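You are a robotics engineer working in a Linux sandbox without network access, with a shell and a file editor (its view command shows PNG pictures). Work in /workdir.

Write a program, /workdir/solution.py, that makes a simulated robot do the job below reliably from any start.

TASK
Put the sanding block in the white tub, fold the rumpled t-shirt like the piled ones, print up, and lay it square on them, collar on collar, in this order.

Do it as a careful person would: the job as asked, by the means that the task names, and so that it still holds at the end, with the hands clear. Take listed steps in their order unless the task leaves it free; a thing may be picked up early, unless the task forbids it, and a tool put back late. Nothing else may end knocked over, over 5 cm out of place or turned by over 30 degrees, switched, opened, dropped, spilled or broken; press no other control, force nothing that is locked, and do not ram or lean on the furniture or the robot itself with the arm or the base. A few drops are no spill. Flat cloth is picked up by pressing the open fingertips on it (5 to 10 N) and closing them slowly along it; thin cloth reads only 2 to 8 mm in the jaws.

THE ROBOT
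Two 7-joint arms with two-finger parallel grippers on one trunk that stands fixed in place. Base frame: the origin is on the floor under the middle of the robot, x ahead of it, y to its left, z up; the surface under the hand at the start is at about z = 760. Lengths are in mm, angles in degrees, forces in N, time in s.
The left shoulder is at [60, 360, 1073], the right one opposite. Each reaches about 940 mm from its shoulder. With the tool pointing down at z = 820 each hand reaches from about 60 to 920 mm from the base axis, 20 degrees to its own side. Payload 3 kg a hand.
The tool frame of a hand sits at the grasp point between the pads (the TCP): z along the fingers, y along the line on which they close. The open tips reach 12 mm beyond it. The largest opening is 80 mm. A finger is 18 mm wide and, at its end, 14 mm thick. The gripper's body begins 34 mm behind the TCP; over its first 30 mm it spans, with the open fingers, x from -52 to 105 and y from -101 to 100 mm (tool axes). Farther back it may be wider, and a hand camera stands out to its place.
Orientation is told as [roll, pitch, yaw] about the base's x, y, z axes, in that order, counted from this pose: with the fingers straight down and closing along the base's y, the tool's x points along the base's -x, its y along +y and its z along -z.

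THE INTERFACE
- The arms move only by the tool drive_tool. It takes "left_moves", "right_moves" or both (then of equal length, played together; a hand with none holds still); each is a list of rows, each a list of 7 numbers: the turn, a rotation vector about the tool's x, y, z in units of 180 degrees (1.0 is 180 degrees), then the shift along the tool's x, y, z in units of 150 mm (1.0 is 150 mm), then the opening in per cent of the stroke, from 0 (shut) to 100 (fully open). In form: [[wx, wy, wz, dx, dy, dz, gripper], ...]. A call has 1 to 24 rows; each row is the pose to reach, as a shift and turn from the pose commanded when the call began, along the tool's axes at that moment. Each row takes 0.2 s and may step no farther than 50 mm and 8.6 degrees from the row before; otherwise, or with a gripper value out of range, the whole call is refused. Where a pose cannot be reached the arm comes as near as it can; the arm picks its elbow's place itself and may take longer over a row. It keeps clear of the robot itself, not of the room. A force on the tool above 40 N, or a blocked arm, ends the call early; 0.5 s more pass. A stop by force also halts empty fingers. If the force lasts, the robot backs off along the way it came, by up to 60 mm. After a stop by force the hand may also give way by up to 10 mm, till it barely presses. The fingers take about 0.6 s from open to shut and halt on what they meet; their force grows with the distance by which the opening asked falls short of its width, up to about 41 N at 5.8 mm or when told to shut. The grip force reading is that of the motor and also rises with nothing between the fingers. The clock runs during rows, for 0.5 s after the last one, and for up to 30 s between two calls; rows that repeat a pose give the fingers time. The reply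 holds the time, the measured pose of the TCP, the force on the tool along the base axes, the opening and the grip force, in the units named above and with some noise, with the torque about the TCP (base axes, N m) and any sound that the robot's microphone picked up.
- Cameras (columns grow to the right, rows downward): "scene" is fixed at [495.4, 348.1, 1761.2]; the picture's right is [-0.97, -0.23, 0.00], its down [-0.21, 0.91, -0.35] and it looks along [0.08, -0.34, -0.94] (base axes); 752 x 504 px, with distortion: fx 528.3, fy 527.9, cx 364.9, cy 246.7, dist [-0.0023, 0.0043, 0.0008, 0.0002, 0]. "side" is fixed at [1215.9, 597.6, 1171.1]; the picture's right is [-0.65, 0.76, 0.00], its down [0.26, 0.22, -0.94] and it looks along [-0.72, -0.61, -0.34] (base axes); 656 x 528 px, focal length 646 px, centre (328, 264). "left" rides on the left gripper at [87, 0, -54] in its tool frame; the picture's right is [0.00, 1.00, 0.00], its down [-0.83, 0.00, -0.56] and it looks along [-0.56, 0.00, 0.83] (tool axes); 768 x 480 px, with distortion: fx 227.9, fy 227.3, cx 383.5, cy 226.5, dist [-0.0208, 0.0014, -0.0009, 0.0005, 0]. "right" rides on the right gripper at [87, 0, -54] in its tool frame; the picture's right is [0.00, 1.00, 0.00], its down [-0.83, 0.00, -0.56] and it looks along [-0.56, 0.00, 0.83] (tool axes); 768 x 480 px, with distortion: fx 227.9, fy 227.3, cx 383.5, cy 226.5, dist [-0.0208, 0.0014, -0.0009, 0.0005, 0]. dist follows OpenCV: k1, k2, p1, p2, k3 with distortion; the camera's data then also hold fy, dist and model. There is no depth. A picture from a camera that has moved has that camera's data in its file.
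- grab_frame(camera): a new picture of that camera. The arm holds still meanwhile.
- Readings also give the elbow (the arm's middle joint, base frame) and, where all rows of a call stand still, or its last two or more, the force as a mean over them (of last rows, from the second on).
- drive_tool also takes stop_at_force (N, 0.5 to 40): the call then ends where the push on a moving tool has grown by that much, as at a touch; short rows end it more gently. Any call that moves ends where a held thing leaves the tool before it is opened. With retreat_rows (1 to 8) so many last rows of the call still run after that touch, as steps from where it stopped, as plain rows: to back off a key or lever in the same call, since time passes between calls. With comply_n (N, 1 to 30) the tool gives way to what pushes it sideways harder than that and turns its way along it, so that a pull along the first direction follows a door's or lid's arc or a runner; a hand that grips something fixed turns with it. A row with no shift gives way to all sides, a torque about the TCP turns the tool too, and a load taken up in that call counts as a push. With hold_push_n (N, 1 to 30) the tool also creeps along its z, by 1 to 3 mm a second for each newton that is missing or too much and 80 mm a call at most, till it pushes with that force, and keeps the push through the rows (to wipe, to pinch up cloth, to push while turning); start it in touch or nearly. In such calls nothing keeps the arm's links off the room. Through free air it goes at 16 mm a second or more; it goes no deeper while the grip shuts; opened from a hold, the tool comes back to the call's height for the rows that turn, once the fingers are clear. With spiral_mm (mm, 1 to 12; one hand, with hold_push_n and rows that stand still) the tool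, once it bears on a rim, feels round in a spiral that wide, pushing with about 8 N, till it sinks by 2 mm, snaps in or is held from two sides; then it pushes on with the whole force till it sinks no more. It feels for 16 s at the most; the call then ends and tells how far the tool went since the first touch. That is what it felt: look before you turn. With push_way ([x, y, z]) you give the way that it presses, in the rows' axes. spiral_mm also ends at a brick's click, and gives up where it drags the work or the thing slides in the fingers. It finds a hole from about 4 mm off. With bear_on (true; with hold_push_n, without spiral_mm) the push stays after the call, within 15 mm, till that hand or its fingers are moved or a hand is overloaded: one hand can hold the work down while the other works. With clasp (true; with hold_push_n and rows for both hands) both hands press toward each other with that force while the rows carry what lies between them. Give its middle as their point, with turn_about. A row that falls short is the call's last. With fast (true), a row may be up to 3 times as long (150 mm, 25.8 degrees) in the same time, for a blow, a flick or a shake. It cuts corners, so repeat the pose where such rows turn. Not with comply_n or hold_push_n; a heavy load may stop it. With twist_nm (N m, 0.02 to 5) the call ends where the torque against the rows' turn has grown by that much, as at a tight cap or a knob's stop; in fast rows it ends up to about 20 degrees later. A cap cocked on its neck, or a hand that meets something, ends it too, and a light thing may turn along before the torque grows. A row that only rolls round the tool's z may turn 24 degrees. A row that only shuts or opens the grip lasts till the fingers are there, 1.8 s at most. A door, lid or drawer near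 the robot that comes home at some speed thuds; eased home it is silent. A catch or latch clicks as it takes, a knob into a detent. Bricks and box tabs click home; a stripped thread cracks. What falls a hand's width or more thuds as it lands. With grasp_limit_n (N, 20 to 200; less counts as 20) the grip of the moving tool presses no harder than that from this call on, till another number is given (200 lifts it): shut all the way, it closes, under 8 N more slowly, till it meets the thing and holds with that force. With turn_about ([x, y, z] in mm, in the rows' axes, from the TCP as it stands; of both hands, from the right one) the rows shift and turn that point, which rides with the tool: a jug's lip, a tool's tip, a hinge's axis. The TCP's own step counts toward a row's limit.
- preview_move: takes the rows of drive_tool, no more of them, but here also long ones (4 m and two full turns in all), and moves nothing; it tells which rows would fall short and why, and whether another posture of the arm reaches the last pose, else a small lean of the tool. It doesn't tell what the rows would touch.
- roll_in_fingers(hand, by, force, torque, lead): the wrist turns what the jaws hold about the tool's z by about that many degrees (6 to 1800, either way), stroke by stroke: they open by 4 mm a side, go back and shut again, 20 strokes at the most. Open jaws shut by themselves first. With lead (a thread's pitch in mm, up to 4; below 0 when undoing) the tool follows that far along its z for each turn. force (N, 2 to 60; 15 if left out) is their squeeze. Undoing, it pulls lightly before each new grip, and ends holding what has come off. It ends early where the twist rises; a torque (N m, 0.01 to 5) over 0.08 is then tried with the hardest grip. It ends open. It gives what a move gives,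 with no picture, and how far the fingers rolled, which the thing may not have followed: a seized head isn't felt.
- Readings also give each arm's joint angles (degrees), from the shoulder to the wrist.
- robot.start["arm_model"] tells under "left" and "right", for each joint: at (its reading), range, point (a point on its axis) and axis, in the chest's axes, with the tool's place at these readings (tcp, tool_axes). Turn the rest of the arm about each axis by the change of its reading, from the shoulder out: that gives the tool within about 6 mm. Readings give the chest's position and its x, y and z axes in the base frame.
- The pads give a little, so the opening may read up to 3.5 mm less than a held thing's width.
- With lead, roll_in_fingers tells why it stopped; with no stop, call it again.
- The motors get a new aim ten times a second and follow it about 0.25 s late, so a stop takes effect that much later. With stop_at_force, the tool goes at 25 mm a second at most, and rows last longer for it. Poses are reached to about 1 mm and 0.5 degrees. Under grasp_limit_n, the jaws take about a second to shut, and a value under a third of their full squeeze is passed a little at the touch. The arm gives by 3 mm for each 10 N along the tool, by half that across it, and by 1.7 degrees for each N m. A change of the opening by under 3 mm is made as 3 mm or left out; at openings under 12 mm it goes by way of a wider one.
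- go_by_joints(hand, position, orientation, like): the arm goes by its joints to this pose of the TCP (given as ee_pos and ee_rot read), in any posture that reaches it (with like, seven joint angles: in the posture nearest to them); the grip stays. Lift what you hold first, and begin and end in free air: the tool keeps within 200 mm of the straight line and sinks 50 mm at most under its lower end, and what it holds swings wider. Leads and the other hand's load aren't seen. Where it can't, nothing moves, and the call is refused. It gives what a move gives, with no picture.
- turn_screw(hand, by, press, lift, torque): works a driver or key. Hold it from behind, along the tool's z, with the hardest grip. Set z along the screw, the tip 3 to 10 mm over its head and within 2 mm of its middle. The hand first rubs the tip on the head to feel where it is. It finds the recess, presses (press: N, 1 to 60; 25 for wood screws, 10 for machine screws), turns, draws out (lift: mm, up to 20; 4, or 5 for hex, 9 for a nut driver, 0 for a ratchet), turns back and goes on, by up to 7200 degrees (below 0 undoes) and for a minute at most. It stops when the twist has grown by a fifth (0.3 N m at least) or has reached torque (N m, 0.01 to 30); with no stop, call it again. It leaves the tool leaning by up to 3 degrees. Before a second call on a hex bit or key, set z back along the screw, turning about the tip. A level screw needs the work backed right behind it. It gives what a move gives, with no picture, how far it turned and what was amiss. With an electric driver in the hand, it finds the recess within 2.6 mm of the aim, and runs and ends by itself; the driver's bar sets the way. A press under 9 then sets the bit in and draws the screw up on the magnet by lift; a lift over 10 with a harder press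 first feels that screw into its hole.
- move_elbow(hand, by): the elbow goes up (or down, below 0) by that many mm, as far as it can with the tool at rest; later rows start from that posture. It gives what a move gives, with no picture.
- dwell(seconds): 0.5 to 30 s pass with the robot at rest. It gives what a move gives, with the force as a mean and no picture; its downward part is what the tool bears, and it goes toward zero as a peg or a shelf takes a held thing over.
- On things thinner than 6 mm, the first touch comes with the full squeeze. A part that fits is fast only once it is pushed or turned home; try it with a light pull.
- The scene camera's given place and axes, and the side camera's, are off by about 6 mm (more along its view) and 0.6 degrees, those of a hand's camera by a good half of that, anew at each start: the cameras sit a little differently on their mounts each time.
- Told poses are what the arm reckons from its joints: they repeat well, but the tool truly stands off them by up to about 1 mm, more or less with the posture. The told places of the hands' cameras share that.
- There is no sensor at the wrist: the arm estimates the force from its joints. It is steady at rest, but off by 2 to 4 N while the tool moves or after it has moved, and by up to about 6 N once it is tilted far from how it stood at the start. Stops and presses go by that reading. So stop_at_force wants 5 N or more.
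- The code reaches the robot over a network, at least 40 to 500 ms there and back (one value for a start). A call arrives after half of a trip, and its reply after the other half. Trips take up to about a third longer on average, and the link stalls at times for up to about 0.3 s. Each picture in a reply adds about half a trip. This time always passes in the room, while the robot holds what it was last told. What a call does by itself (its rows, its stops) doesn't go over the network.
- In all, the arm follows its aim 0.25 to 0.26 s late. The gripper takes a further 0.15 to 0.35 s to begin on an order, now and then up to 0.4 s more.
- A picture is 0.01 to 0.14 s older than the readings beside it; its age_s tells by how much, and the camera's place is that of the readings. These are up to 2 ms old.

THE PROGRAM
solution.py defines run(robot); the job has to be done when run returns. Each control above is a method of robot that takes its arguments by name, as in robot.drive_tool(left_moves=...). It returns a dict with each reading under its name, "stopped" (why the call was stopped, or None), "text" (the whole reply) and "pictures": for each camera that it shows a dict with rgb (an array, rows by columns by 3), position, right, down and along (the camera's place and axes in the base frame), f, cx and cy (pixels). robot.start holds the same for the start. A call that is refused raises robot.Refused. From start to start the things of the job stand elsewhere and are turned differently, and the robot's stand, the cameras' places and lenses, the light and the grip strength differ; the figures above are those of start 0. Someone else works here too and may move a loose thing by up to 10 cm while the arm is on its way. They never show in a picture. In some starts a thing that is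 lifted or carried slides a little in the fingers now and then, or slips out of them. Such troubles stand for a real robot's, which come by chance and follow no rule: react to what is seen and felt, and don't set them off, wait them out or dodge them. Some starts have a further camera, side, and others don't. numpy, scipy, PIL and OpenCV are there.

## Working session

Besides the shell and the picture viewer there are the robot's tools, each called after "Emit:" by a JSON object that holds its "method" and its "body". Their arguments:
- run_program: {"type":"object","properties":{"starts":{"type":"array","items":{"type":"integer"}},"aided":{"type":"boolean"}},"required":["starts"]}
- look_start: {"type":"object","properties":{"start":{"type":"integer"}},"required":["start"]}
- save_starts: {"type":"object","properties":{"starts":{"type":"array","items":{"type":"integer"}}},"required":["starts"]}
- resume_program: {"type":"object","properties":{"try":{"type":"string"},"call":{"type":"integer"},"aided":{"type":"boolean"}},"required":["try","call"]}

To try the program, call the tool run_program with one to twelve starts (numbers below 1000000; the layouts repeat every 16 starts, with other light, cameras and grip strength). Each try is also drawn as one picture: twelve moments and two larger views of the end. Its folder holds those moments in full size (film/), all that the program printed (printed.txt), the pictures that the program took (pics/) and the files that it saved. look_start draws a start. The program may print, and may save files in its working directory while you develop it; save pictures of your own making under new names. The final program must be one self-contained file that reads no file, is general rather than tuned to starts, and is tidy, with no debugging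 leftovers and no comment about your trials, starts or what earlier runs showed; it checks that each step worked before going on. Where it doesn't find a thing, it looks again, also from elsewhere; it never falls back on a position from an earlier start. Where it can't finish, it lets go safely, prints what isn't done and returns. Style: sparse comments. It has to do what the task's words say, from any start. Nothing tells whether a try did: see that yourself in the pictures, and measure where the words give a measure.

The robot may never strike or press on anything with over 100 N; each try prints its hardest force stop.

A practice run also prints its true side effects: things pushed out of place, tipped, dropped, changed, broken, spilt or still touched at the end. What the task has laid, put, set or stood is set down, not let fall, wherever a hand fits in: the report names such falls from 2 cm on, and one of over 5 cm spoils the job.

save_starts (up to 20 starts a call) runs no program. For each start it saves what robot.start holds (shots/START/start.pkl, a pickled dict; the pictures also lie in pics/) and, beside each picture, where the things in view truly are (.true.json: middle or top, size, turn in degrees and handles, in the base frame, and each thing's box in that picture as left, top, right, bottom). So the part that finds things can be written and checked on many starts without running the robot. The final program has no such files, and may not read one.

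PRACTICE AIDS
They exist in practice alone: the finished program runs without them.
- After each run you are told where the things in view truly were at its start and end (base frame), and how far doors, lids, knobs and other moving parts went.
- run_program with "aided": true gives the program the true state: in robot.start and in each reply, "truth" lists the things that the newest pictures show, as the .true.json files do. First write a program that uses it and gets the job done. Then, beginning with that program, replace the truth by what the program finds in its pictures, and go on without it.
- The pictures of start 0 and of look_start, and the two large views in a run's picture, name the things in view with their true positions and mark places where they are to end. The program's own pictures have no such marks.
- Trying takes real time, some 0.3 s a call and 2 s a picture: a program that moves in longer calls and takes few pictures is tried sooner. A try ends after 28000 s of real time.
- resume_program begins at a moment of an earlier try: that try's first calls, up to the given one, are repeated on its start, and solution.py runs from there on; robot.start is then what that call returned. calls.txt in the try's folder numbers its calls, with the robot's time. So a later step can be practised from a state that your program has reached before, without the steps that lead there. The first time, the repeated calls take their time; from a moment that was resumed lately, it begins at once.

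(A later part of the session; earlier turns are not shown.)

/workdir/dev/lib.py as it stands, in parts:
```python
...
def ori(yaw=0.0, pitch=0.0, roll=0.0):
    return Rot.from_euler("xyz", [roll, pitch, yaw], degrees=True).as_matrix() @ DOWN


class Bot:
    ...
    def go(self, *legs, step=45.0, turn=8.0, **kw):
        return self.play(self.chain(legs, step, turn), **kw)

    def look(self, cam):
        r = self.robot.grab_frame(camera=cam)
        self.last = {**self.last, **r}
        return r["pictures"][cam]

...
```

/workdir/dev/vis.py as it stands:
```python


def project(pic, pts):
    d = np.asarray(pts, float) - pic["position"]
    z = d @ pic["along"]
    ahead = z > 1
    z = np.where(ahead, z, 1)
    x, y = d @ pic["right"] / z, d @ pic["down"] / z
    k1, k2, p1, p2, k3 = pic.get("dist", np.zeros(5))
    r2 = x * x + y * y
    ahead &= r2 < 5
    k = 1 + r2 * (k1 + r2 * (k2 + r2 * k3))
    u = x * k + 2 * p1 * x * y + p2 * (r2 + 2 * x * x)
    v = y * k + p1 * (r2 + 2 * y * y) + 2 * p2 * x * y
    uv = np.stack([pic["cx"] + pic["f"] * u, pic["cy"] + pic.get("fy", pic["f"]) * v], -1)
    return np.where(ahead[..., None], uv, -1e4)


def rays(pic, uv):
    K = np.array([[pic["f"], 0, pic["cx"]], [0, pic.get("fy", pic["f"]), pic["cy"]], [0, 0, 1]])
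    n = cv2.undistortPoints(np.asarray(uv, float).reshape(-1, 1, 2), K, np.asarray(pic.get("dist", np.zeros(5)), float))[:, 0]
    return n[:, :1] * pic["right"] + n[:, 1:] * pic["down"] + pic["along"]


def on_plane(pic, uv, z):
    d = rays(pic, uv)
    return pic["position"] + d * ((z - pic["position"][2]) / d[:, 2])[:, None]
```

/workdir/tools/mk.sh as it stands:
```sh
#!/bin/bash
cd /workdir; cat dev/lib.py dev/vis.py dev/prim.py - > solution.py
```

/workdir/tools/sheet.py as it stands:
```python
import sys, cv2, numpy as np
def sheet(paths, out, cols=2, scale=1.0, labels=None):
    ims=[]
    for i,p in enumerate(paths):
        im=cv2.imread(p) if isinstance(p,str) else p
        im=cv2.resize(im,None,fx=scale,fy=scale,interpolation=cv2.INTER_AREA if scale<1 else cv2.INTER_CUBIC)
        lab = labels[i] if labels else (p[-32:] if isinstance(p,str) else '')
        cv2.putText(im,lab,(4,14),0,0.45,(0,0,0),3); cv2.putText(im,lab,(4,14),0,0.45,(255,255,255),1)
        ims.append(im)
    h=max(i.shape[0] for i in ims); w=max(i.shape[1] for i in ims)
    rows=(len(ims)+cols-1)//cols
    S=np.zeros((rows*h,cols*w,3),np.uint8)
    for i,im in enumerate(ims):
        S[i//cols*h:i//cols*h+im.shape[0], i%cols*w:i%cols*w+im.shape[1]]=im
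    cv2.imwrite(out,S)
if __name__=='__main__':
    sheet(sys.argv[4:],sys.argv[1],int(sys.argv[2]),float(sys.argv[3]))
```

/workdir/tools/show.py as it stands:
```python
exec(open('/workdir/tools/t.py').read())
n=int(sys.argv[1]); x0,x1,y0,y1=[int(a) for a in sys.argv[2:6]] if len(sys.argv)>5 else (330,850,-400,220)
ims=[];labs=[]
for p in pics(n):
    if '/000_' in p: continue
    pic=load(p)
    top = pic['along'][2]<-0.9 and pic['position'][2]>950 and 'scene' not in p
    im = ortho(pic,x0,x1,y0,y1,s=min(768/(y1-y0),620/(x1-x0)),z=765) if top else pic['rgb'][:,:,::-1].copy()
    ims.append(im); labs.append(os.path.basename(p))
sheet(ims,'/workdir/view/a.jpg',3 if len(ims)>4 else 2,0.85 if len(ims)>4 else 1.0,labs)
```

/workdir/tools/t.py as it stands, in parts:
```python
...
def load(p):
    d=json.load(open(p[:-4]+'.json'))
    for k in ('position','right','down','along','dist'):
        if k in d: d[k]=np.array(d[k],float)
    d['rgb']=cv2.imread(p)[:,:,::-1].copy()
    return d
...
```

Emit:
{"method": "resume_program", "body": {"try": "runs/016_start0", "call": 41, "aided": true}}

```text
start 0: the program ran to its end; ended at 155 s after 15 calls; force stops 0; side effects: sanding block was let fall 3 cm into its place; picture: runs/017_start0/film.png
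truly, at the start (base frame, mm): sanding block middle [602.0, -239.0, 774.0], turned -116.0 degrees; shirt tub top [816.0, 253.0, 764.0], turned -90.0 degrees; yellow t-shirt middle [502.0, 30.0, 792.0], its own corners (two of the hem, then the upper outer ends) [[423.0, 34.0, 761.0], [496.0, 34.0, 761.0], [540.0, -74.0, 761.0], [456.0, 112.0, 761.0]], the middle of its top edge [583.0, -2.0, 765.0], 20% lying open; folded yellow t-shirt middle [519.0, 337.0, 800.0], turned -92.0 degrees; folded yellow t-shirt middle [518.0, 326.0, 779.0], turned -94.0 degrees; shirt pile board middle [518.0, 332.0, 764.0], turned -93.0 degrees; drying box door middle [901.0, -226.0, 887.0], turned to 0.0 degrees (shut 0.0, open 110.0); drying box plug middle [820.0, -598.0, 920.0], turned 180.0 degrees; drying box knob middle [894.0, -404.0, 840.0], turned to -35.0 degrees (shut -35.0, open 35.0); white tub middle [816.0, 253.0, 800.0], turned -90.0 degrees; paint cup middle [820.0, 450.0, 790.0], turned -90.0 degrees; drying box cord middle [871.0, -540.0, 791.0]
truly, at the end (base frame, mm): sanding block middle [759.0, 160.0, 778.0], turned -142.0 degrees; shirt tub top [809.0, 241.0, 764.0], turned -89.0 degrees; yellow t-shirt middle [559.0, -181.0, 770.0], its own corners (two of the hem, then the upper outer ends) [[777.0, -124.0, 784.0], [759.0, -212.0, 784.0], [453.0, -233.0, 782.0], [472.0, -207.0, 766.0]], the middle of its top edge [366.0, -165.0, 762.0], 46% lying open; folded yellow t-shirt middle [519.0, 337.0, 800.0], turned -92.0 degrees; folded yellow t-shirt middle [518.0, 326.0, 779.0], turned -94.0 degrees; shirt pile board middle [518.0, 332.0, 764.0], turned -93.0 degrees; drying box door middle [901.0, -226.0, 887.0], turned to 0.0 degrees (shut 0.0,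 open 110.0)
truly, parts that move: drying box door turns from 0 (shut) to 110 (open) degrees: 0 at the start, 0 to 0 on the way, 0 at the end; drying box knob turns from -35 (shut) to 35 (open) degrees: -35 at the start, -35 to -35 on the way, -35 at the end; press plate slides from 0 (shut) to 14 (open) mm: -0 at the start, -0 to -0 on the way, -0 at the end; press ram slides from 0 (shut) to 36 (open) mm: 0 at the start, 0 to 0 on the way, 0 at the end; press screw turns from 0 (shut) to 1620 (open) degrees: 0 at the start, 0 to 0 on the way, 0 at the end
[129.1/12] near l p=[728.5, -43.6, 779.6] r=[-0.2, -0.1, 49.8] f=[0.2, 1.0, 0.3] w=36.0 g=0.1 r p=[500.3, -399.4, 999.5] r=[0.0, 0.1, 0.0] f=[-0.8, -0.2, 0.5] w=79.7 g=0.1 None
[131.6/25] pinched l p=[729.2, -44.4, 774.8] r=[-0.2, 0.1, 49.8] f=[0.5, -0.5, 6.6] w=3.7 g=38.5 r p=[500.3, -399.3, 999.5] r=[0.0, 0.1, 0.0] f=[-0.6, -0.1, 0.5] w=79.7 g=0.1 None
[133.8/38] folded l p=[759.5, -133.3, 783.8] r=[-27.9, -2.4, 50.9] f=[0.9, 0.0, 4.4] w=3.7 g=37.8 r p=[500.2, -399.3, 999.5] r=[0.0, 0.1, 0.0] f=[-0.4, 0.1, 0.4] w=79.7 g=0.1 None
[136.9/52] released l p=[758.3, -134.0, 886.8] r=[-21.8, -1.9, 50.7] f=[1.6, -2.7, 1.5] w=19.5 g=0.0 r p=[500.5, -399.3, 999.4] r=[0.0, 0.1, 0.0] f=[-0.9, -0.2, 0.9] w=79.7 g=0.0 None
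[145.2/64] near l p=[447.9, 249.1, 997.1] r=[0.1, 0.0, 0.2] f=[1.1, -1.1, 3.4] w=19.5 g=0.0 r p=[752.4, -288.7, 777.8] r=[0.2, -0.2, 0.0] f=[0.0, -1.1, 2.8] w=29.4 g=0.0 None
[147.2/75] pinched l p=[447.8, 249.2, 997.2] r=[0.1, 0.0, 0.2] f=[1.0, -1.0, 3.5] w=19.5 g=0.0 r p=[753.6, -288.0, 777.8] r=[0.1, -0.1, 0.0] f=[-0.8, -0.3, 6.5] w=3.1 g=41.0 None
[149.3/86] folded l p=[447.8, 249.1, 997.2] r=[0.2, 0.0, 0.2] f=[1.3, -1.6, 3.5] w=19.5 g=0.1 r p=[754.5, -218.9, 782.5] r=[0.0, -0.1, 0.0] f=[-0.9, -3.1, 5.0] w=3.1 g=41.2 None
[152.2/99] released l p=[447.8, 249.0, 997.2] r=[0.1, 0.0, 0.2] f=[1.0, -1.3, 2.4] w=19.5 g=0.0 r p=[754.0, -218.2, 889.5] r=[0.1, 0.0, 0.0] f=[0.3, -0.7, 0.8] w=20.1 g=0.0 None
{'name': 'yellow t-shirt', 'centre': [559.0, -181.0, 770.0], 'corners': [[782.0, -121.0, 776.0], [377.0, -88.0, 763.0], [367.0, -242.0, 766.0], [767.0, -248.0, 764.0]], 'top_z': 804.0, 'own_corners': [[777.0, -124.0, 784.0], [759.0, -212.0, 784.0], [453.0, -233.0, 782.0], [472.0, -207.0, 766.0]], 'lies_open': 0.46, 'neck': [366.0, -165.0, 762.0]}
```

```bash
cd /workdir; python3 tools/show.py 17; cat runs/017_start0/calls.txt | tail -3
```

```text
54 152.2 s drive_tool
55 154.7 s drive_tool
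56 154.9 s grab_frame
```

View /workdir/view/a.jpg

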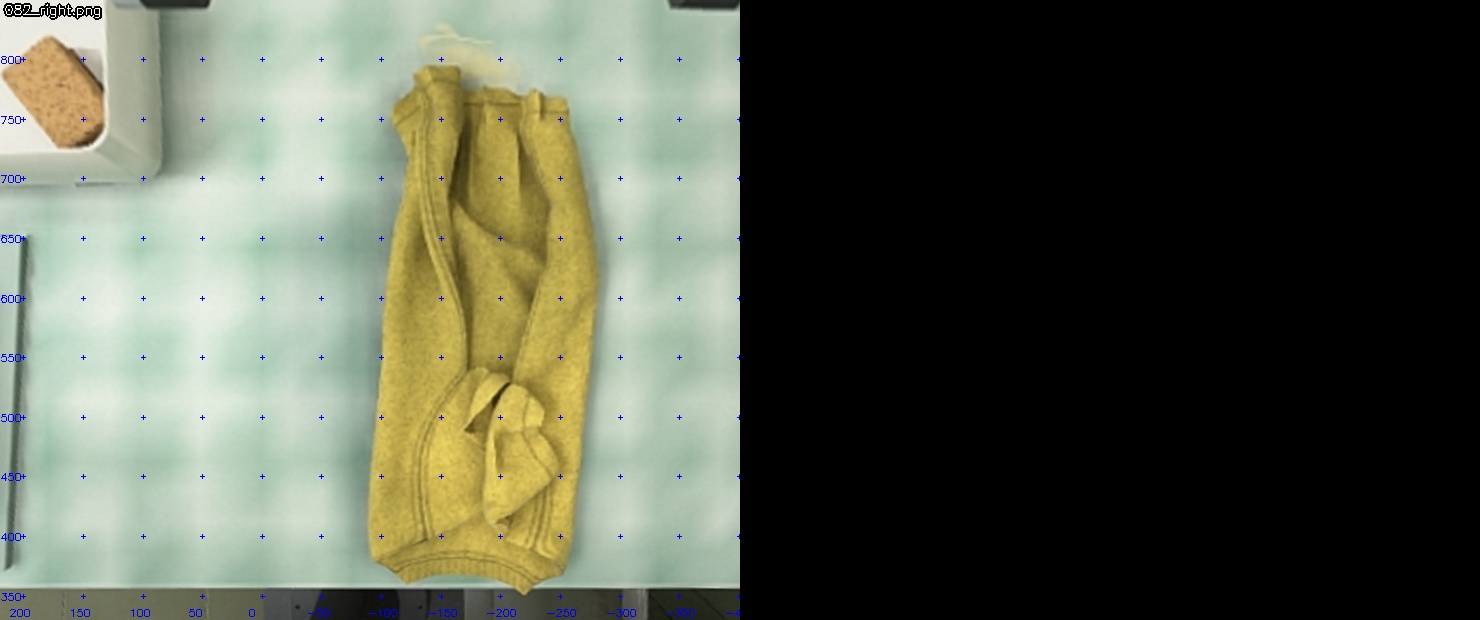

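```bash
cd /workdir; ls runs/015_start0/pics; python3 tools/sheet.py view/a.jpg 4 0.6 runs/015_start{0,2,5,6}/pics/00[0-9]_{left,right}.png | head; ls runs/015_start2/pics
```

```text
000_left.json
000_left.png
000_right.json
000_right.png
000_scene.json
000_scene.png
000_side.json
000_side.png
002_left.json
002_left.png
003_right.json
003_right.png
004_scene.json
004_scene.png
000_left.json
000_left.png
000_right.json
000_right.png
000_scene.json
000_scene.png
000_side.json
000_side.png
002_left.json
002_left.png
003_right.json
003_right.png
004_scene.json
004_scene.png
```

View /workdir/view/a.jpg

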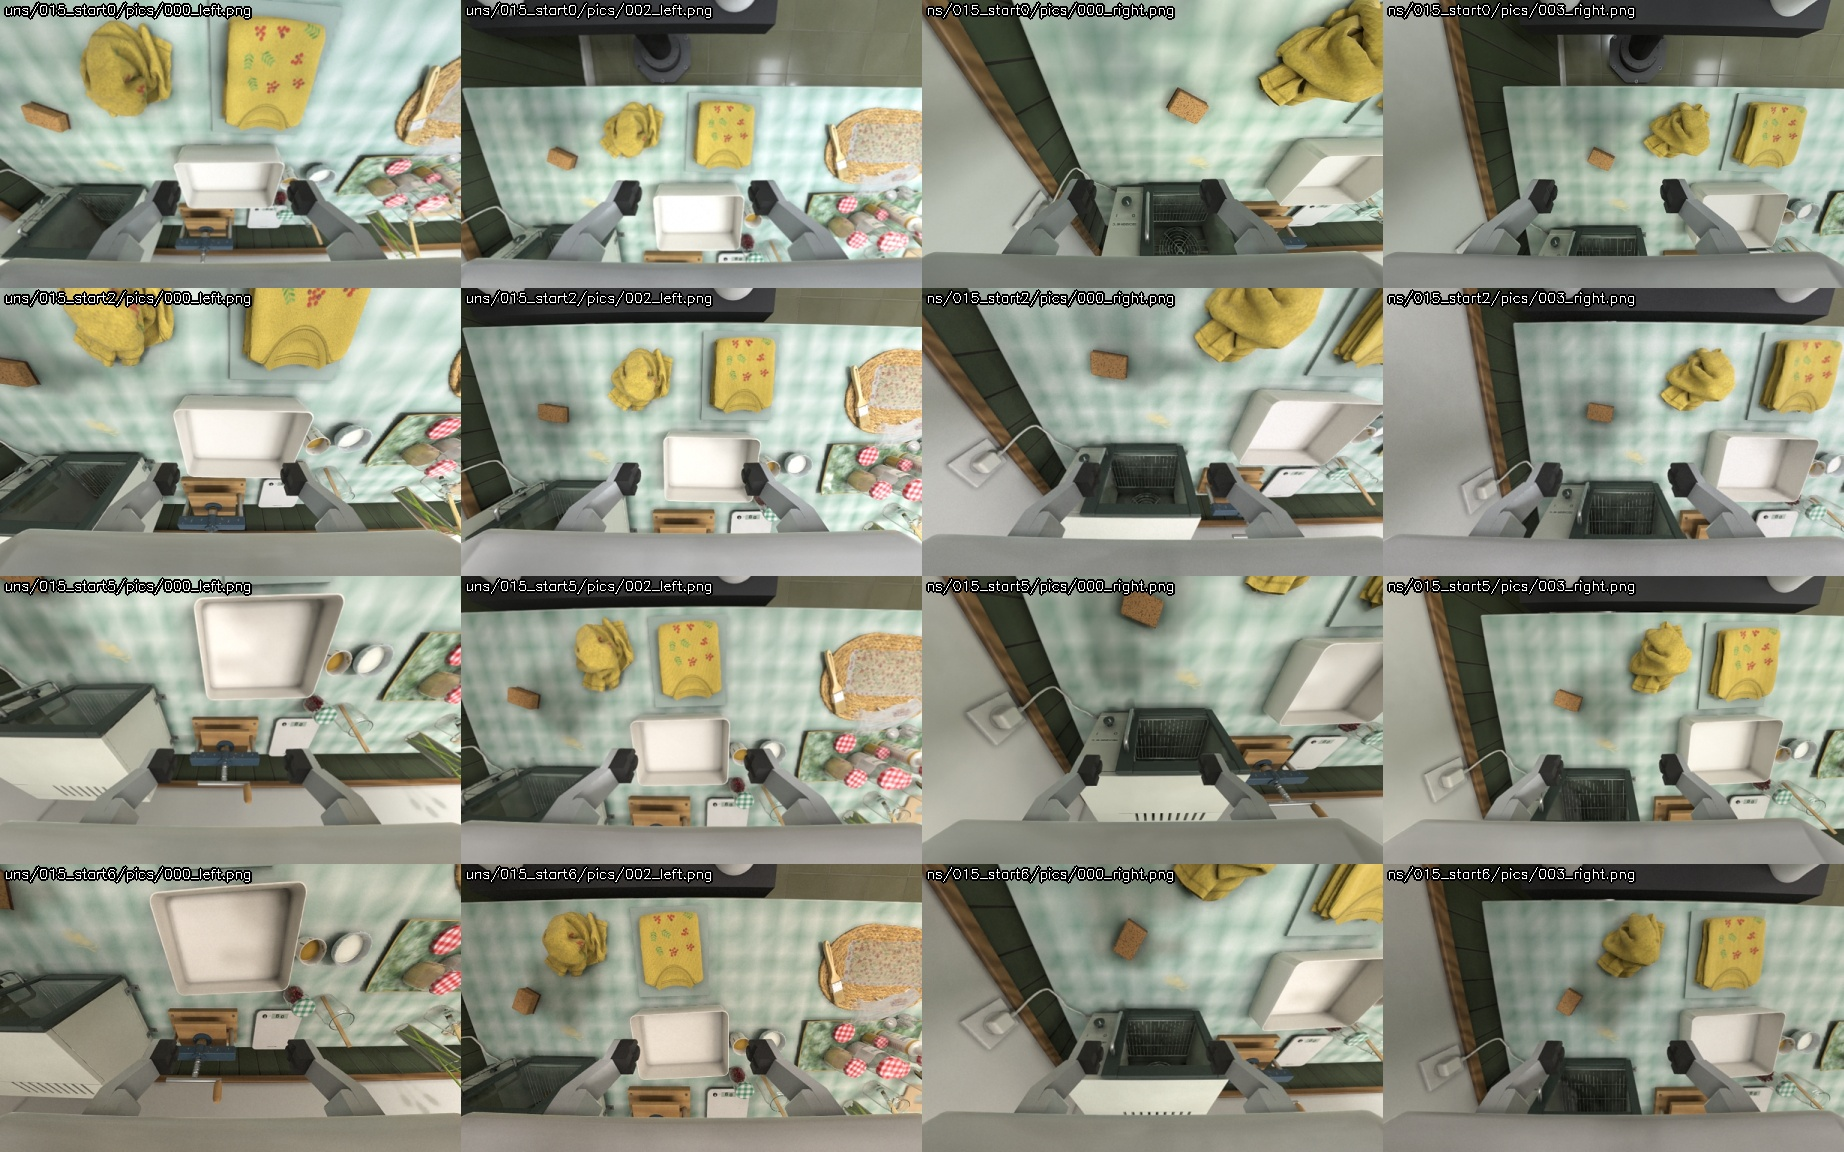

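```bash
cd /workdir; tools/mk.sh <<'E'


def run(robot):
    b = Bot(robot)
    b.go({"left": ([480, 230, 1150], ori(0, 22), 100), "right": ([480, -200, 1150], ori(0, 22), 100)})
    b.look("left"); b.look("right")
E
python3 - <<'E'
import pickle
s=pickle.load(open('/workdir/shots/0/start.pkl','rb'))
m=s['arm_model']['left']
print(m if not isinstance(m,dict) else {k:v for k,v in m.items()})
E
```

```text
{'at': [6.56, -10.01, 5.59, 133.86, 1.11, 56.12, 11.45], 'range': [[-164.0, 164.0], [-99.0, 99.0], [-164.0, 164.0], [6.0, 174.0], [-164.0, 164.0], [-33.0, 179.0], [-209.0, 119.0]], 'point': [[60.0, 360.0, 0.0], [60.0, 360.0, 0.0], [5.4, 366.3, 311.2], [84.8, 349.1, 325.5], [442.0, 275.2, 179.8], [442.0, 275.2, 179.8], [528.3, 257.8, 72.8]], 'axis': [[0.0, 0.0, -1.0], [0.1143, 0.9935, 0.0], [0.1727, -0.0199, -0.9848], [0.209, 0.9778, 0.0169], [-0.8137, 0.1643, 0.5576], [0.1985, 0.9801, 0.0009], [-0.0001, -0.0009, 1.0]], 'slides': [False, False, False, False, False, False, False], 'tcp': [528.3, 257.9, -27.2], 'tool_axes': [[-1.0, 0.0, -0.0001], [0.0, 1.0, 0.0009], [0.0001, 0.0009, -1.0]]}
```

Emit:
{"method": "run_program", "body": {"starts": [24,25,26,27,28,29,30,31]}}

```text
start 24: the program ran to its end; ended at 2 s after 3 calls; force stops 0; side effects: none; picture: runs/018_start24/film.png
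truly, at the start (base frame, mm): sanding block middle [476.0, -308.0, 774.0], turned -125.0 degrees; shirt tub top [654.0, 299.0, 764.0], turned -90.0 degrees; yellow t-shirt middle [415.0, 12.0, 792.0], its own corners (two of the hem, then the upper outer ends) [[345.0, -25.0, 761.0], [407.0, 12.0, 761.0], [501.0, -58.0, 761.0], [333.0, 59.0, 761.0]], the middle of its top edge [500.0, 26.0, 765.0], 20% lying open; drying box door middle [751.0, -176.0, 887.0], turned to 0.0 degrees (shut 0.0, open 110.0); white tub middle [654.0, 299.0, 800.0], turned -90.0 degrees; drying box knob middle [744.0, -354.0, 840.0], turned to -35.0 degrees (shut -35.0, open 35.0); folded yellow t-shirt middle [361.0, 336.0, 800.0], turned -89.0 degrees; folded yellow t-shirt middle [361.0, 328.0, 779.0], turned -92.0 degrees; drying box plug middle [670.0, -548.0, 920.0], turned 180.0 degrees; shirt pile board middle [360.0, 331.0, 764.0], turned -90.0 degrees; press screw middle [970.0, 219.0, 963.0], turned to 0.0 degrees (shut 0.0, open 1620.0)
truly, at the end (base frame, mm): sanding block middle [476.0, -308.0, 774.0], turned -125.0 degrees; shirt tub top [654.0, 299.0, 764.0], turned -90.0 degrees; yellow t-shirt middle [415.0, 12.0, 792.0], its own corners (two of the hem, then the upper outer ends) [[345.0, -25.0, 761.0], [407.0, 12.0, 761.0], [501.0, -58.0, 761.0], [333.0, 59.0, 761.0]], the middle of its top edge [500.0, 26.0, 765.0], 20% lying open; drying box door middle [751.0, -176.0, 887.0], turned to 0.0 degrees (shut 0.0, open 110.0); folded yellow t-shirt middle [361.0, 336.0, 800.0], turned -89.0 degrees; folded yellow t-shirt middle [361.0, 328.0, 779.0], turned -92.0 degrees; white tub middle [654.0, 299.0, 800.0], turned -90.0 degrees; shirt pile board middle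 [360.0, 331.0, 764.0], turned -90.0 degrees; drying box knob middle [744.0, -354.0, 840.0], turned to -35.0 degrees (shut -35.0, open 35.0)
truly, parts that move: drying box door turns from 0 (shut) to 110 (open) degrees: 0 at the start, 0 to 0 on the way, 0 at the end; drying box knob turns from -35 (shut) to 35 (open) degrees: -35 at the start, -35 to -35 on the way, -35 at the end; press screw turns from 0 (shut) to 1620 (open) degrees: 0 at the start, 0 to 0 on the way, 0 at the end

start 25: the program ran to its end; ended at 3 s after 3 calls; force stops 0; side effects: none; picture: runs/018_start25/film.png
truly, at the start (base frame, mm): sanding block middle [620.0, -261.0, 774.0], turned -91.0 degrees; shirt tub top [758.0, 199.0, 764.0], turned -89.0 degrees; yellow t-shirt middle [433.0, -14.0, 792.0], its own corners (two of the hem, then the upper outer ends) [[354.0, -15.0, 761.0], [427.0, -10.0, 761.0], [479.0, -114.0, 761.0], [382.0, 65.0, 761.0]], the middle of its top edge [516.0, -39.0, 765.0], 20% lying open; white tub middle [758.0, 199.0, 800.0], turned -89.0 degrees; folded yellow t-shirt middle [473.0, 224.0, 800.0], turned -88.0 degrees; folded yellow t-shirt middle [473.0, 216.0, 779.0], turned -90.0 degrees; shirt pile board middle [472.0, 219.0, 764.0], turned -89.0 degrees; paint cup middle [770.0, 400.0, 790.0], turned -90.0 degrees; bead jar lid middle [920.0, 410.0, 847.0], turned -90.0 degrees; drying box door middle [851.0, -276.0, 887.0], turned to 0.0 degrees (shut 0.0, open 110.0); bead jar middle [920.0, 410.0, 805.0], turned -90.0 degrees; glue bowl middle [770.0, 515.0, 780.0], turned -90.0 degrees; drying box plug middle [770.0, -648.0, 920.0], turned -180.0 degrees; drying box knob middle [844.0, -454.0, 840.0], turned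 to -35.0 degrees (shut -35.0, open 35.0); press screw middle [1070.0, 120.0, 963.0], turned to 0.0 degrees (shut 0.0, open 1620.0)
truly, at the end (base frame, mm): sanding block middle [620.0, -261.0, 774.0], turned -91.0 degrees; shirt tub top [758.0, 199.0, 764.0], turned -89.0 degrees; yellow t-shirt middle [433.0, -14.0, 792.0], its own corners (two of the hem, then the upper outer ends) [[354.0, -15.0, 761.0], [427.0, -10.0, 761.0], [479.0, -114.0, 761.0], [382.0, 65.0, 761.0]], the middle of its top edge [516.0, -39.0, 765.0], 20% lying open; folded yellow t-shirt middle [473.0, 224.0, 800.0], turned -88.0 degrees; folded yellow t-shirt middle [473.0, 216.0, 779.0], turned -90.0 degrees; shirt pile board middle [472.0, 219.0, 764.0], turned -89.0 degrees
truly, parts that move: drying box door turns from 0 (shut) to 110 (open) degrees: 0 at the start, 0 to 0 on the way, 0 at the end; drying box knob turns from -35 (shut) to 35 (open) degrees: -35 at the start, -35 to -35 on the way, -35 at the end; press screw turns from 0 (shut) to 1620 (open) degrees: 0 at the start, 0 to 0 on the way, 0 at the end

start 26: the program ran to its end; ended at 2 s after 3 calls; force stops 0; side effects: none; picture: runs/018_start26/film.png
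truly, at the start (base frame, mm): sanding block middle [478.0, -173.0, 774.0], turned -7.0 degrees; shirt tub top [647.0, 288.0, 764.0], turned -90.0 degrees; yellow t-shirt middle [367.0, -4.0, 792.0], its own corners (two of the hem, then the upper outer ends) [[290.0, 17.0, 761.0], [362.0, 2.0, 761.0], [382.0, -114.0, 761.0], [340.0, 86.0, 761.0]], the middle of its top edge [439.0, -52.0, 765.0], 21% lying open; white tub middle [647.0, 288.0, 800.0], turned -90.0 degrees; drying box door middle [751.0, -176.0, 887.0], turned to 0.0 degrees (shut 0.0, open 110.0); folded yellow t-shirt middle [373.0, 357.0, 800.0], turned -90.0 degrees; paint cup middle [670.0, 500.0, 790.0], turned -90.0 degrees; folded yellow t-shirt middle [372.0, 348.0, 779.0], turned -92.0 degrees; shirt pile board middle [372.0, 352.0, 764.0], turned -91.0 degrees; bead jar lid middle [820.0, 510.0, 847.0], turned -90.0 degrees; drying box knob middle [744.0, -354.0, 840.0], turned to -35.0 degrees (shut -35.0, open 35.0); bead jar middle [820.0, 510.0, 805.0], turned -90.0 degrees; drying box plug middle [670.0, -548.0, 920.0], turned 180.0 degrees; glue bowl middle [670.0, 615.0, 780.0], turned -90.0 degrees; press screw middle [970.0, 219.0, 963.0], turned to 0.0 degrees (shut 0.0, open 1620.0); kitchen scale tare button middle [909.0, 425.0, 779.0], slid to -0.0 (shut 0.0, open 2.0)
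truly, at the end (base frame, mm): sanding block middle [478.0, -173.0, 774.0], turned -7.0 degrees; shirt tub top [647.0, 288.0, 764.0], turned -90.0 degrees; yellow t-shirt middle [367.0, -4.0, 792.0], its own corners (two of the hem, then the upper outer ends) [[290.0, 17.0, 761.0], [362.0, 2.0, 761.0], [382.0, -114.0, 761.0], [340.0, 86.0, 761.0]], the middle of its top edge [439.0, -52.0, 765.0], 21% lying open; drying box door middle [751.0, -176.0, 887.0], turned to 0.0 degrees (shut 0.0, open 110.0); folded yellow t-shirt middle [373.0, 357.0, 800.0], turned -90.0 degrees; folded yellow t-shirt middle [372.0, 348.0, 779.0], turned -92.0 degrees; white tub middle [647.0, 288.0, 800.0], turned -90.0 degrees; shirt pile board middle [372.0, 352.0, 764.0], turned -91.0 degrees; drying box knob middle [744.0, -354.0, 840.0], turned to -35.0 degrees (shut -35.0, open 35.0)
truly, parts that move: drying box door turns from 0 (shut) to 110 (open) degrees: 0 at the start, 0 to 0 on the way, 0 at the end; drying box knob turns from -35 (shut) to 35 (open) degrees: -35 at the start, -35 to -35 on the way, -35 at the end; press screw turns from 0 (shut) to 1620 (open) degrees: 0 at the start, 0 to 0 on the way, 0 at the end; kitchen scale tare button slides from 0 (shut) to 2 (open) mm: -0 at the start, -0 to -0 on the way, -0 at the end

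start 27: the program ran to its end; ended at 3 s after 3 calls; force stops 0; side effects: none; picture: runs/018_start27/film.png
truly, at the start (base frame, mm): sanding block middle [571.0, -339.0, 774.0], turned -101.0 degrees; shirt tub top [745.0, 205.0, 764.0], turned -90.0 degrees; yellow t-shirt middle [420.0, -117.0, 792.0], its own corners (two of the hem, then the upper outer ends) [[340.0, -117.0, 761.0], [413.0, -113.0, 761.0], [463.0, -218.0, 761.0], [369.0, -37.0, 761.0]], the middle of its top edge [502.0, -144.0, 765.0], 20% lying open; white tub middle [745.0, 205.0, 800.0], turned -90.0 degrees; folded yellow t-shirt middle [464.0, 281.0, 800.0], turned -91.0 degrees; folded yellow t-shirt middle [463.0, 271.0, 779.0], turned -93.0 degrees; shirt pile board middle [462.0, 276.0, 764.0], turned -92.0 degrees
truly, at the end (base frame, mm): sanding block middle [571.0, -339.0, 774.0], turned -101.0 degrees; shirt tub top [745.0, 205.0, 764.0], turned -90.0 degrees; yellow t-shirt middle [420.0, -117.0, 792.0], its own corners (two of the hem, then the upper outer ends) [[340.0, -117.0, 761.0], [413.0, -113.0, 761.0], [463.0, -218.0, 761.0], [369.0, -37.0, 761.0]], the middle of its top edge [502.0, -144.0, 765.0], 20% lying open; folded yellow t-shirt middle [464.0, 281.0, 800.0], turned -91.0 degrees; folded yellow t-shirt middle [463.0, 271.0, 779.0], turned -93.0 degrees; shirt pile board middle [462.0, 276.0, 764.0], turned -92.0 degrees

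start 28: the program ran to its end; ended at 2 s after 3 calls; force stops 0; side effects: none; picture: runs/018_start28/film.png
truly, at the start (base frame, mm): sanding block middle [651.0, -205.0, 774.0], turned -5.0 degrees; shirt tub top [853.0, 301.0, 764.0], turned -91.0 degrees; yellow t-shirt middle [544.0, 43.0, 792.0], its own corners (two of the hem, then the upper outer ends) [[465.0, 36.0, 761.0], [537.0, 47.0, 761.0], [597.0, -53.0, 761.0], [486.0, 118.0, 761.0]], the middle of its top edge [628.0, 24.0, 765.0], 20% lying open; folded yellow t-shirt middle [563.0, 344.0, 800.0], turned -88.0 degrees; folded yellow t-shirt middle [563.0, 336.0, 779.0], turned -90.0 degrees; shirt pile board middle [562.0, 339.0, 764.0], turned -89.0 degrees; white tub middle [853.0, 301.0, 800.0], turned -91.0 degrees; drying box door middle [951.0, -176.0, 887.0], turned to 0.0 degrees (shut 0.0, open 110.0); paint cup middle [870.0, 500.0, 790.0], turned -90.0 degrees
truly, at the end (base frame, mm): sanding block middle [651.0, -205.0, 774.0], turned -5.0 degrees; shirt tub top [853.0, 301.0, 764.0], turned -91.0 degrees; yellow t-shirt middle [544.0, 43.0, 792.0], its own corners (two of the hem, then the upper outer ends) [[465.0, 36.0, 761.0], [537.0, 47.0, 761.0], [597.0, -53.0, 761.0], [486.0, 118.0, 761.0]], the middle of its top edge [628.0, 24.0, 765.0], 20% lying open; folded yellow t-shirt middle [563.0, 344.0, 800.0], turned -88.0 degrees; folded yellow t-shirt middle [563.0, 336.0, 779.0], turned -90.0 degrees; shirt pile board middle [562.0, 339.0, 764.0], turned -89.0 degrees
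truly, parts that move: drying box door turns from 0 (shut) to 110 (open) degrees: 0 at the start, 0 to 0 on the way, 0 at the end

start 29: the program ran to its end; ended at 3 s after 3 calls; force stops 0; side effects: none; picture: runs/018_start29/film.png
truly, at the start (base frame, mm): sanding block middle [696.0, -160.0, 774.0], turned 127.0 degrees; shirt tub top [845.0, 305.0, 764.0], turned -90.0 degrees; yellow t-shirt middle [543.0, 49.0, 792.0], its own corners (two of the hem, then the upper outer ends) [[469.0, 21.0, 761.0], [536.0, 50.0, 761.0], [619.0, -31.0, 761.0], [468.0, 106.0, 761.0]], the middle of its top edge [630.0, 51.0, 765.0], 20% lying open; folded yellow t-shirt middle [567.0, 382.0, 800.0], turned -87.0 degrees; folded yellow t-shirt middle [568.0, 375.0, 779.0], turned -89.0 degrees; shirt pile board middle [566.0, 377.0, 764.0], turned -88.0 degrees; white tub middle [845.0, 305.0, 800.0], turned -90.0 degrees
truly, at the end (base frame, mm): sanding block middle [696.0, -160.0, 774.0], turned 127.0 degrees; shirt tub top [845.0, 305.0, 764.0], turned -90.0 degrees; yellow t-shirt middle [543.0, 49.0, 792.0], its own corners (two of the hem, then the upper outer ends) [[469.0, 21.0, 761.0], [536.0, 50.0, 761.0], [619.0, -31.0, 761.0], [468.0, 106.0, 761.0]], the middle of its top edge [630.0, 51.0, 765.0], 20% lying open; folded yellow t-shirt middle [567.0, 382.0, 800.0], turned -87.0 degrees; folded yellow t-shirt middle [568.0, 375.0, 779.0], turned -89.0 degrees; shirt pile board middle [566.0, 377.0, 764.0], turned -88.0 degrees

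start 30: the program ran to its end; ended at 2 s after 3 calls; force stops 0; side effects: none; picture: runs/018_start30/film.png
truly, at the start (base frame, mm): sanding block middle [706.0, -256.0, 774.0], turned 170.0 degrees; shirt tub top [845.0, 298.0, 764.0], turned -88.0 degrees; yellow t-shirt middle [565.0, -24.0, 792.0], its own corners (two of the hem, then the upper outer ends) [[491.0, -54.0, 761.0], [557.0, -23.0, 761.0], [643.0, -102.0, 761.0], [489.0, 31.0, 761.0]], the middle of its top edge [651.0, -19.0, 765.0], 21% lying open; folded yellow t-shirt middle [568.0, 312.0, 800.0], turned -90.0 degrees; folded yellow t-shirt middle [567.0, 303.0, 779.0], turned -92.0 degrees; shirt pile board middle [566.0, 307.0, 764.0], turned -91.0 degrees; white tub middle [845.0, 298.0, 800.0], turned -88.0 degrees; paint cup middle [870.0, 500.0, 790.0], turned -90.0 degrees; drying box door middle [951.0, -176.0, 887.0], turned to 0.0 degrees (shut 0.0, open 110.0); drying box plug middle [870.0, -548.0, 920.0], turned 180.0 degrees; drying box knob middle [944.0, -354.0, 840.0], turned to -35.0 degrees (shut -35.0, open 35.0)
truly, at the end (base frame, mm): sanding block middle [706.0, -256.0, 774.0], turned 170.0 degrees; shirt tub top [845.0, 298.0, 764.0], turned -88.0 degrees; yellow t-shirt middle [565.0, -24.0, 792.0], its own corners (two of the hem, then the upper outer ends) [[491.0, -54.0, 761.0], [557.0, -23.0, 761.0], [643.0, -102.0, 761.0], [489.0, 31.0, 761.0]], the middle of its top edge [651.0, -19.0, 765.0], 21% lying open; folded yellow t-shirt middle [568.0, 312.0, 800.0], turned -90.0 degrees; folded yellow t-shirt middle [567.0, 303.0, 779.0], turned -92.0 degrees; shirt pile board middle [566.0, 307.0, 764.0], turned -91.0 degrees
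truly, parts that move: drying box door turns from 0 (shut) to 110 (open) degrees: 0 at the start, 0 to 0 on the way, 0 at the end; drying box knob turns from -35 (shut) to 35 (open) degrees: -35 at the start, -35 to -35 on the way, -35 at the end

start 31: the program ran to its end; ended at 3 s after 3 calls; force stops 0; side effects: none; picture: runs/018_start31/film.png
truly, at the start (base frame, mm): sanding block middle [493.0, -201.0, 774.0], turned -29.0 degrees; shirt tub top [646.0, 295.0, 764.0], turned -87.0 degrees; yellow t-shirt middle [332.0, 82.0, 792.0], its own corners (two of the hem, then the upper outer ends) [[258.0, 54.0, 761.0], [325.0, 83.0, 761.0], [409.0, 2.0, 761.0], [257.0, 139.0, 761.0]], the middle of its top edge [419.0, 85.0, 765.0], 21% lying open; drying box door middle [751.0, -176.0, 887.0], turned to 0.0 degrees (shut 0.0, open 110.0); drying box knob middle [744.0, -354.0, 840.0], turned to -35.0 degrees (shut -35.0, open 35.0); white tub middle [646.0, 295.0, 800.0], turned -87.0 degrees; folded yellow t-shirt middle [364.0, 362.0, 800.0], turned -91.0 degrees; folded yellow t-shirt middle [362.0, 352.0, 779.0], turned -93.0 degrees; shirt pile board middle [362.0, 357.0, 764.0], turned -92.0 degrees; drying box plug middle [670.0, -548.0, 920.0], turned 180.0 degrees; paint cup middle [670.0, 500.0, 790.0], turned -90.0 degrees; drying box cord middle [721.0, -490.0, 791.0]; bead jar lid middle [820.0, 510.0, 847.0], turned -90.0 degrees
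truly, at the end (base frame, mm): sanding block middle [493.0, -201.0, 774.0], turned -29.0 degrees; shirt tub top [646.0, 295.0, 764.0], turned -87.0 degrees; yellow t-shirt middle [332.0, 82.0, 792.0], its own corners (two of the hem, then the upper outer ends) [[258.0, 54.0, 761.0], [325.0, 83.0, 761.0], [409.0, 2.0, 761.0], [257.0, 139.0, 761.0]], the middle of its top edge [419.0, 85.0, 765.0], 21% lying open; drying box door middle [751.0, -176.0, 887.0], turned to 0.0 degrees (shut 0.0, open 110.0); folded yellow t-shirt middle [364.0, 362.0, 800.0], turned -91.0 degrees; folded yellow t-shirt middle [362.0, 352.0, 779.0], turned -93.0 degrees; white tub middle [646.0, 295.0, 800.0], turned -87.0 degrees; shirt pile board middle [362.0, 357.0, 764.0], turned -92.0 degrees; drying box knob middle [744.0, -354.0, 840.0], turned to -35.0 degrees (shut -35.0, open 35.0)
truly, parts that move: drying box door turns from 0 (shut) to 110 (open) degrees: 0 at the start, 0 to 0 on the way, 0 at the end; drying box knob turns from -35 (shut) to 35 (open) degrees: -35 at the start, -35 to -35 on the way, -35 at the end
```

```bash
cd /workdir; python3 - <<'E'
import pickle
s=pickle.load(open('/workdir/shots/0/start.pkl','rb'))
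print(s['arm_model']['right']['range'], s['arm_model']['right']['axis'], s['arm_model']['right']['at'])
print([ (k,type(v).__name__) for k,v in s.items()])
print({k:(v if k!='rgb' else v.shape) for k,v in s['pictures']['left'].items()})
E
cat > /tmp/a.py <<'E'
exec(open('/workdir/tools/t.py').read())
ims=[]
for d in sorted(glob.glob('runs/015_*'))[:8:2]+sorted(glob.glob('runs/018_*'))[::2]:
    pic=load(d+'/pics/002_left.png')
    f=cv2.GaussianBlur(pic['rgb'].astype(np.float32),(0,0),1)+6
    a=np.log(f[...,0]/f[...,1]); b=np.log(f[...,1]/f[...,2])
    X,Y=np.meshgrid(np.arange(420,700,4),np.arange(-300,100,4))
    uv=project(pic,np.stack([X,Y,X*0+760],-1)).reshape(-1,2).astype(int)
    a0,b0=np.median(a[uv[:,1],uv[:,0]]),np.median(b[uv[:,1],uv[:,0]])
    print(d,round(a0,2),round(b0,2),np.median(f[uv[:,1],uv[:,0]],0))
    ims.append(cv2.applyColorMap(np.clip((a-a0+0.15)/0.7*255,0,255).astype(np.uint8),cv2.COLORMAP_TURBO))
    ims.append(cv2.applyColorMap(np.clip((b-b0+0.1)/1.1*255,0,255).astype(np.uint8),cv2.COLORMAP_TURBO))
sheet(ims,'view/a.jpg',4,0.55)
E
python3 /tmp/a.py
```

```text
[[-164.0, 164.0], [-99.0, 99.0], [-164.0, 164.0], [6.0, 174.0], [-164.0, 164.0], [-33.0, 179.0], [-209.0, 119.0]] [[0.0, 0.0, 1.0], [-0.0271, 0.9996, 0.0], [-0.0755, -0.002, 0.9971], [-0.0657, 0.9978, -0.0029], [0.8074, 0.0514, -0.5877], [-0.0636, 0.998, -0.0001], [0.0003, -0.0001, -1.0]] [1.55, -4.33, 2.22, 130.32, 0.2, 53.99, 3.64]
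[('stopped', 'NoneType'), ('text', 'str'), ('time', 'float'), ('left_ee_pos', 'list'), ('left_ee_rot', 'list'), ('left_contact_force', 'list'), ('left_wrist_torque', 'list'), ('left_width', 'float'), ('left_grasp_force', 'float'), ('left_joint angles', 'list'), ('left_elbow', 'list'), ('right_ee_pos', 'list'), ('right_ee_rot', 'list'), ('right_contact_force', 'list'), ('right_wrist_torque', 'list'), ('right_width', 'float'), ('right_grasp_force', 'float'), ('right_joint angles', 'list'), ('right_elbow', 'list'), ('chest position', 'list'), ('chest axes', 'list'), ('pictures', 'dict'), ('arm_model', 'dict')]
{'position': array([ 440.3,  257.7, 1099.1]), 'right': array([7.e-04, 1.e+00, 8.e-04]), 'down': array([ 0.8266, -0.001 ,  0.5628]), 'along': array([ 5.628e-01,  2.000e-04, -8.266e-01]), 'f': 227.9, 'cx': 383.5, 'cy': 226.5, 'fy': 227.3, 'dist': array([-0.0208,  0.0014, -0.0009,  0.0005,  0.    ]), 'model': 'radial', 'age_s': 0.045, 'rgb': (480, 768, 3)}
runs/015_start0 -0.08 0.08 [191.21625 192.5625  166.71439]
runs/015_start2 -0.08 0.08 [181.01611 197.10327 179.38744]
runs/015_start4 -0.07 0.08 [182.60037 183.84044 160.58871]
runs/015_start6 -0.05 0.1 [154.34274 163.1152  146.47195]
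runs/018_start24 -0.09 0.09 [177.30136 190.75119 170.2212 ]
runs/018_start26 -0.11 0.07 [158.39862 179.02515 164.83586]
runs/018_start28 -0.05 0.12 [176.38373 179.4679  152.08167]
runs/018_start30 -0.07 0.1 [159.1206  165.84866 141.04172]
```

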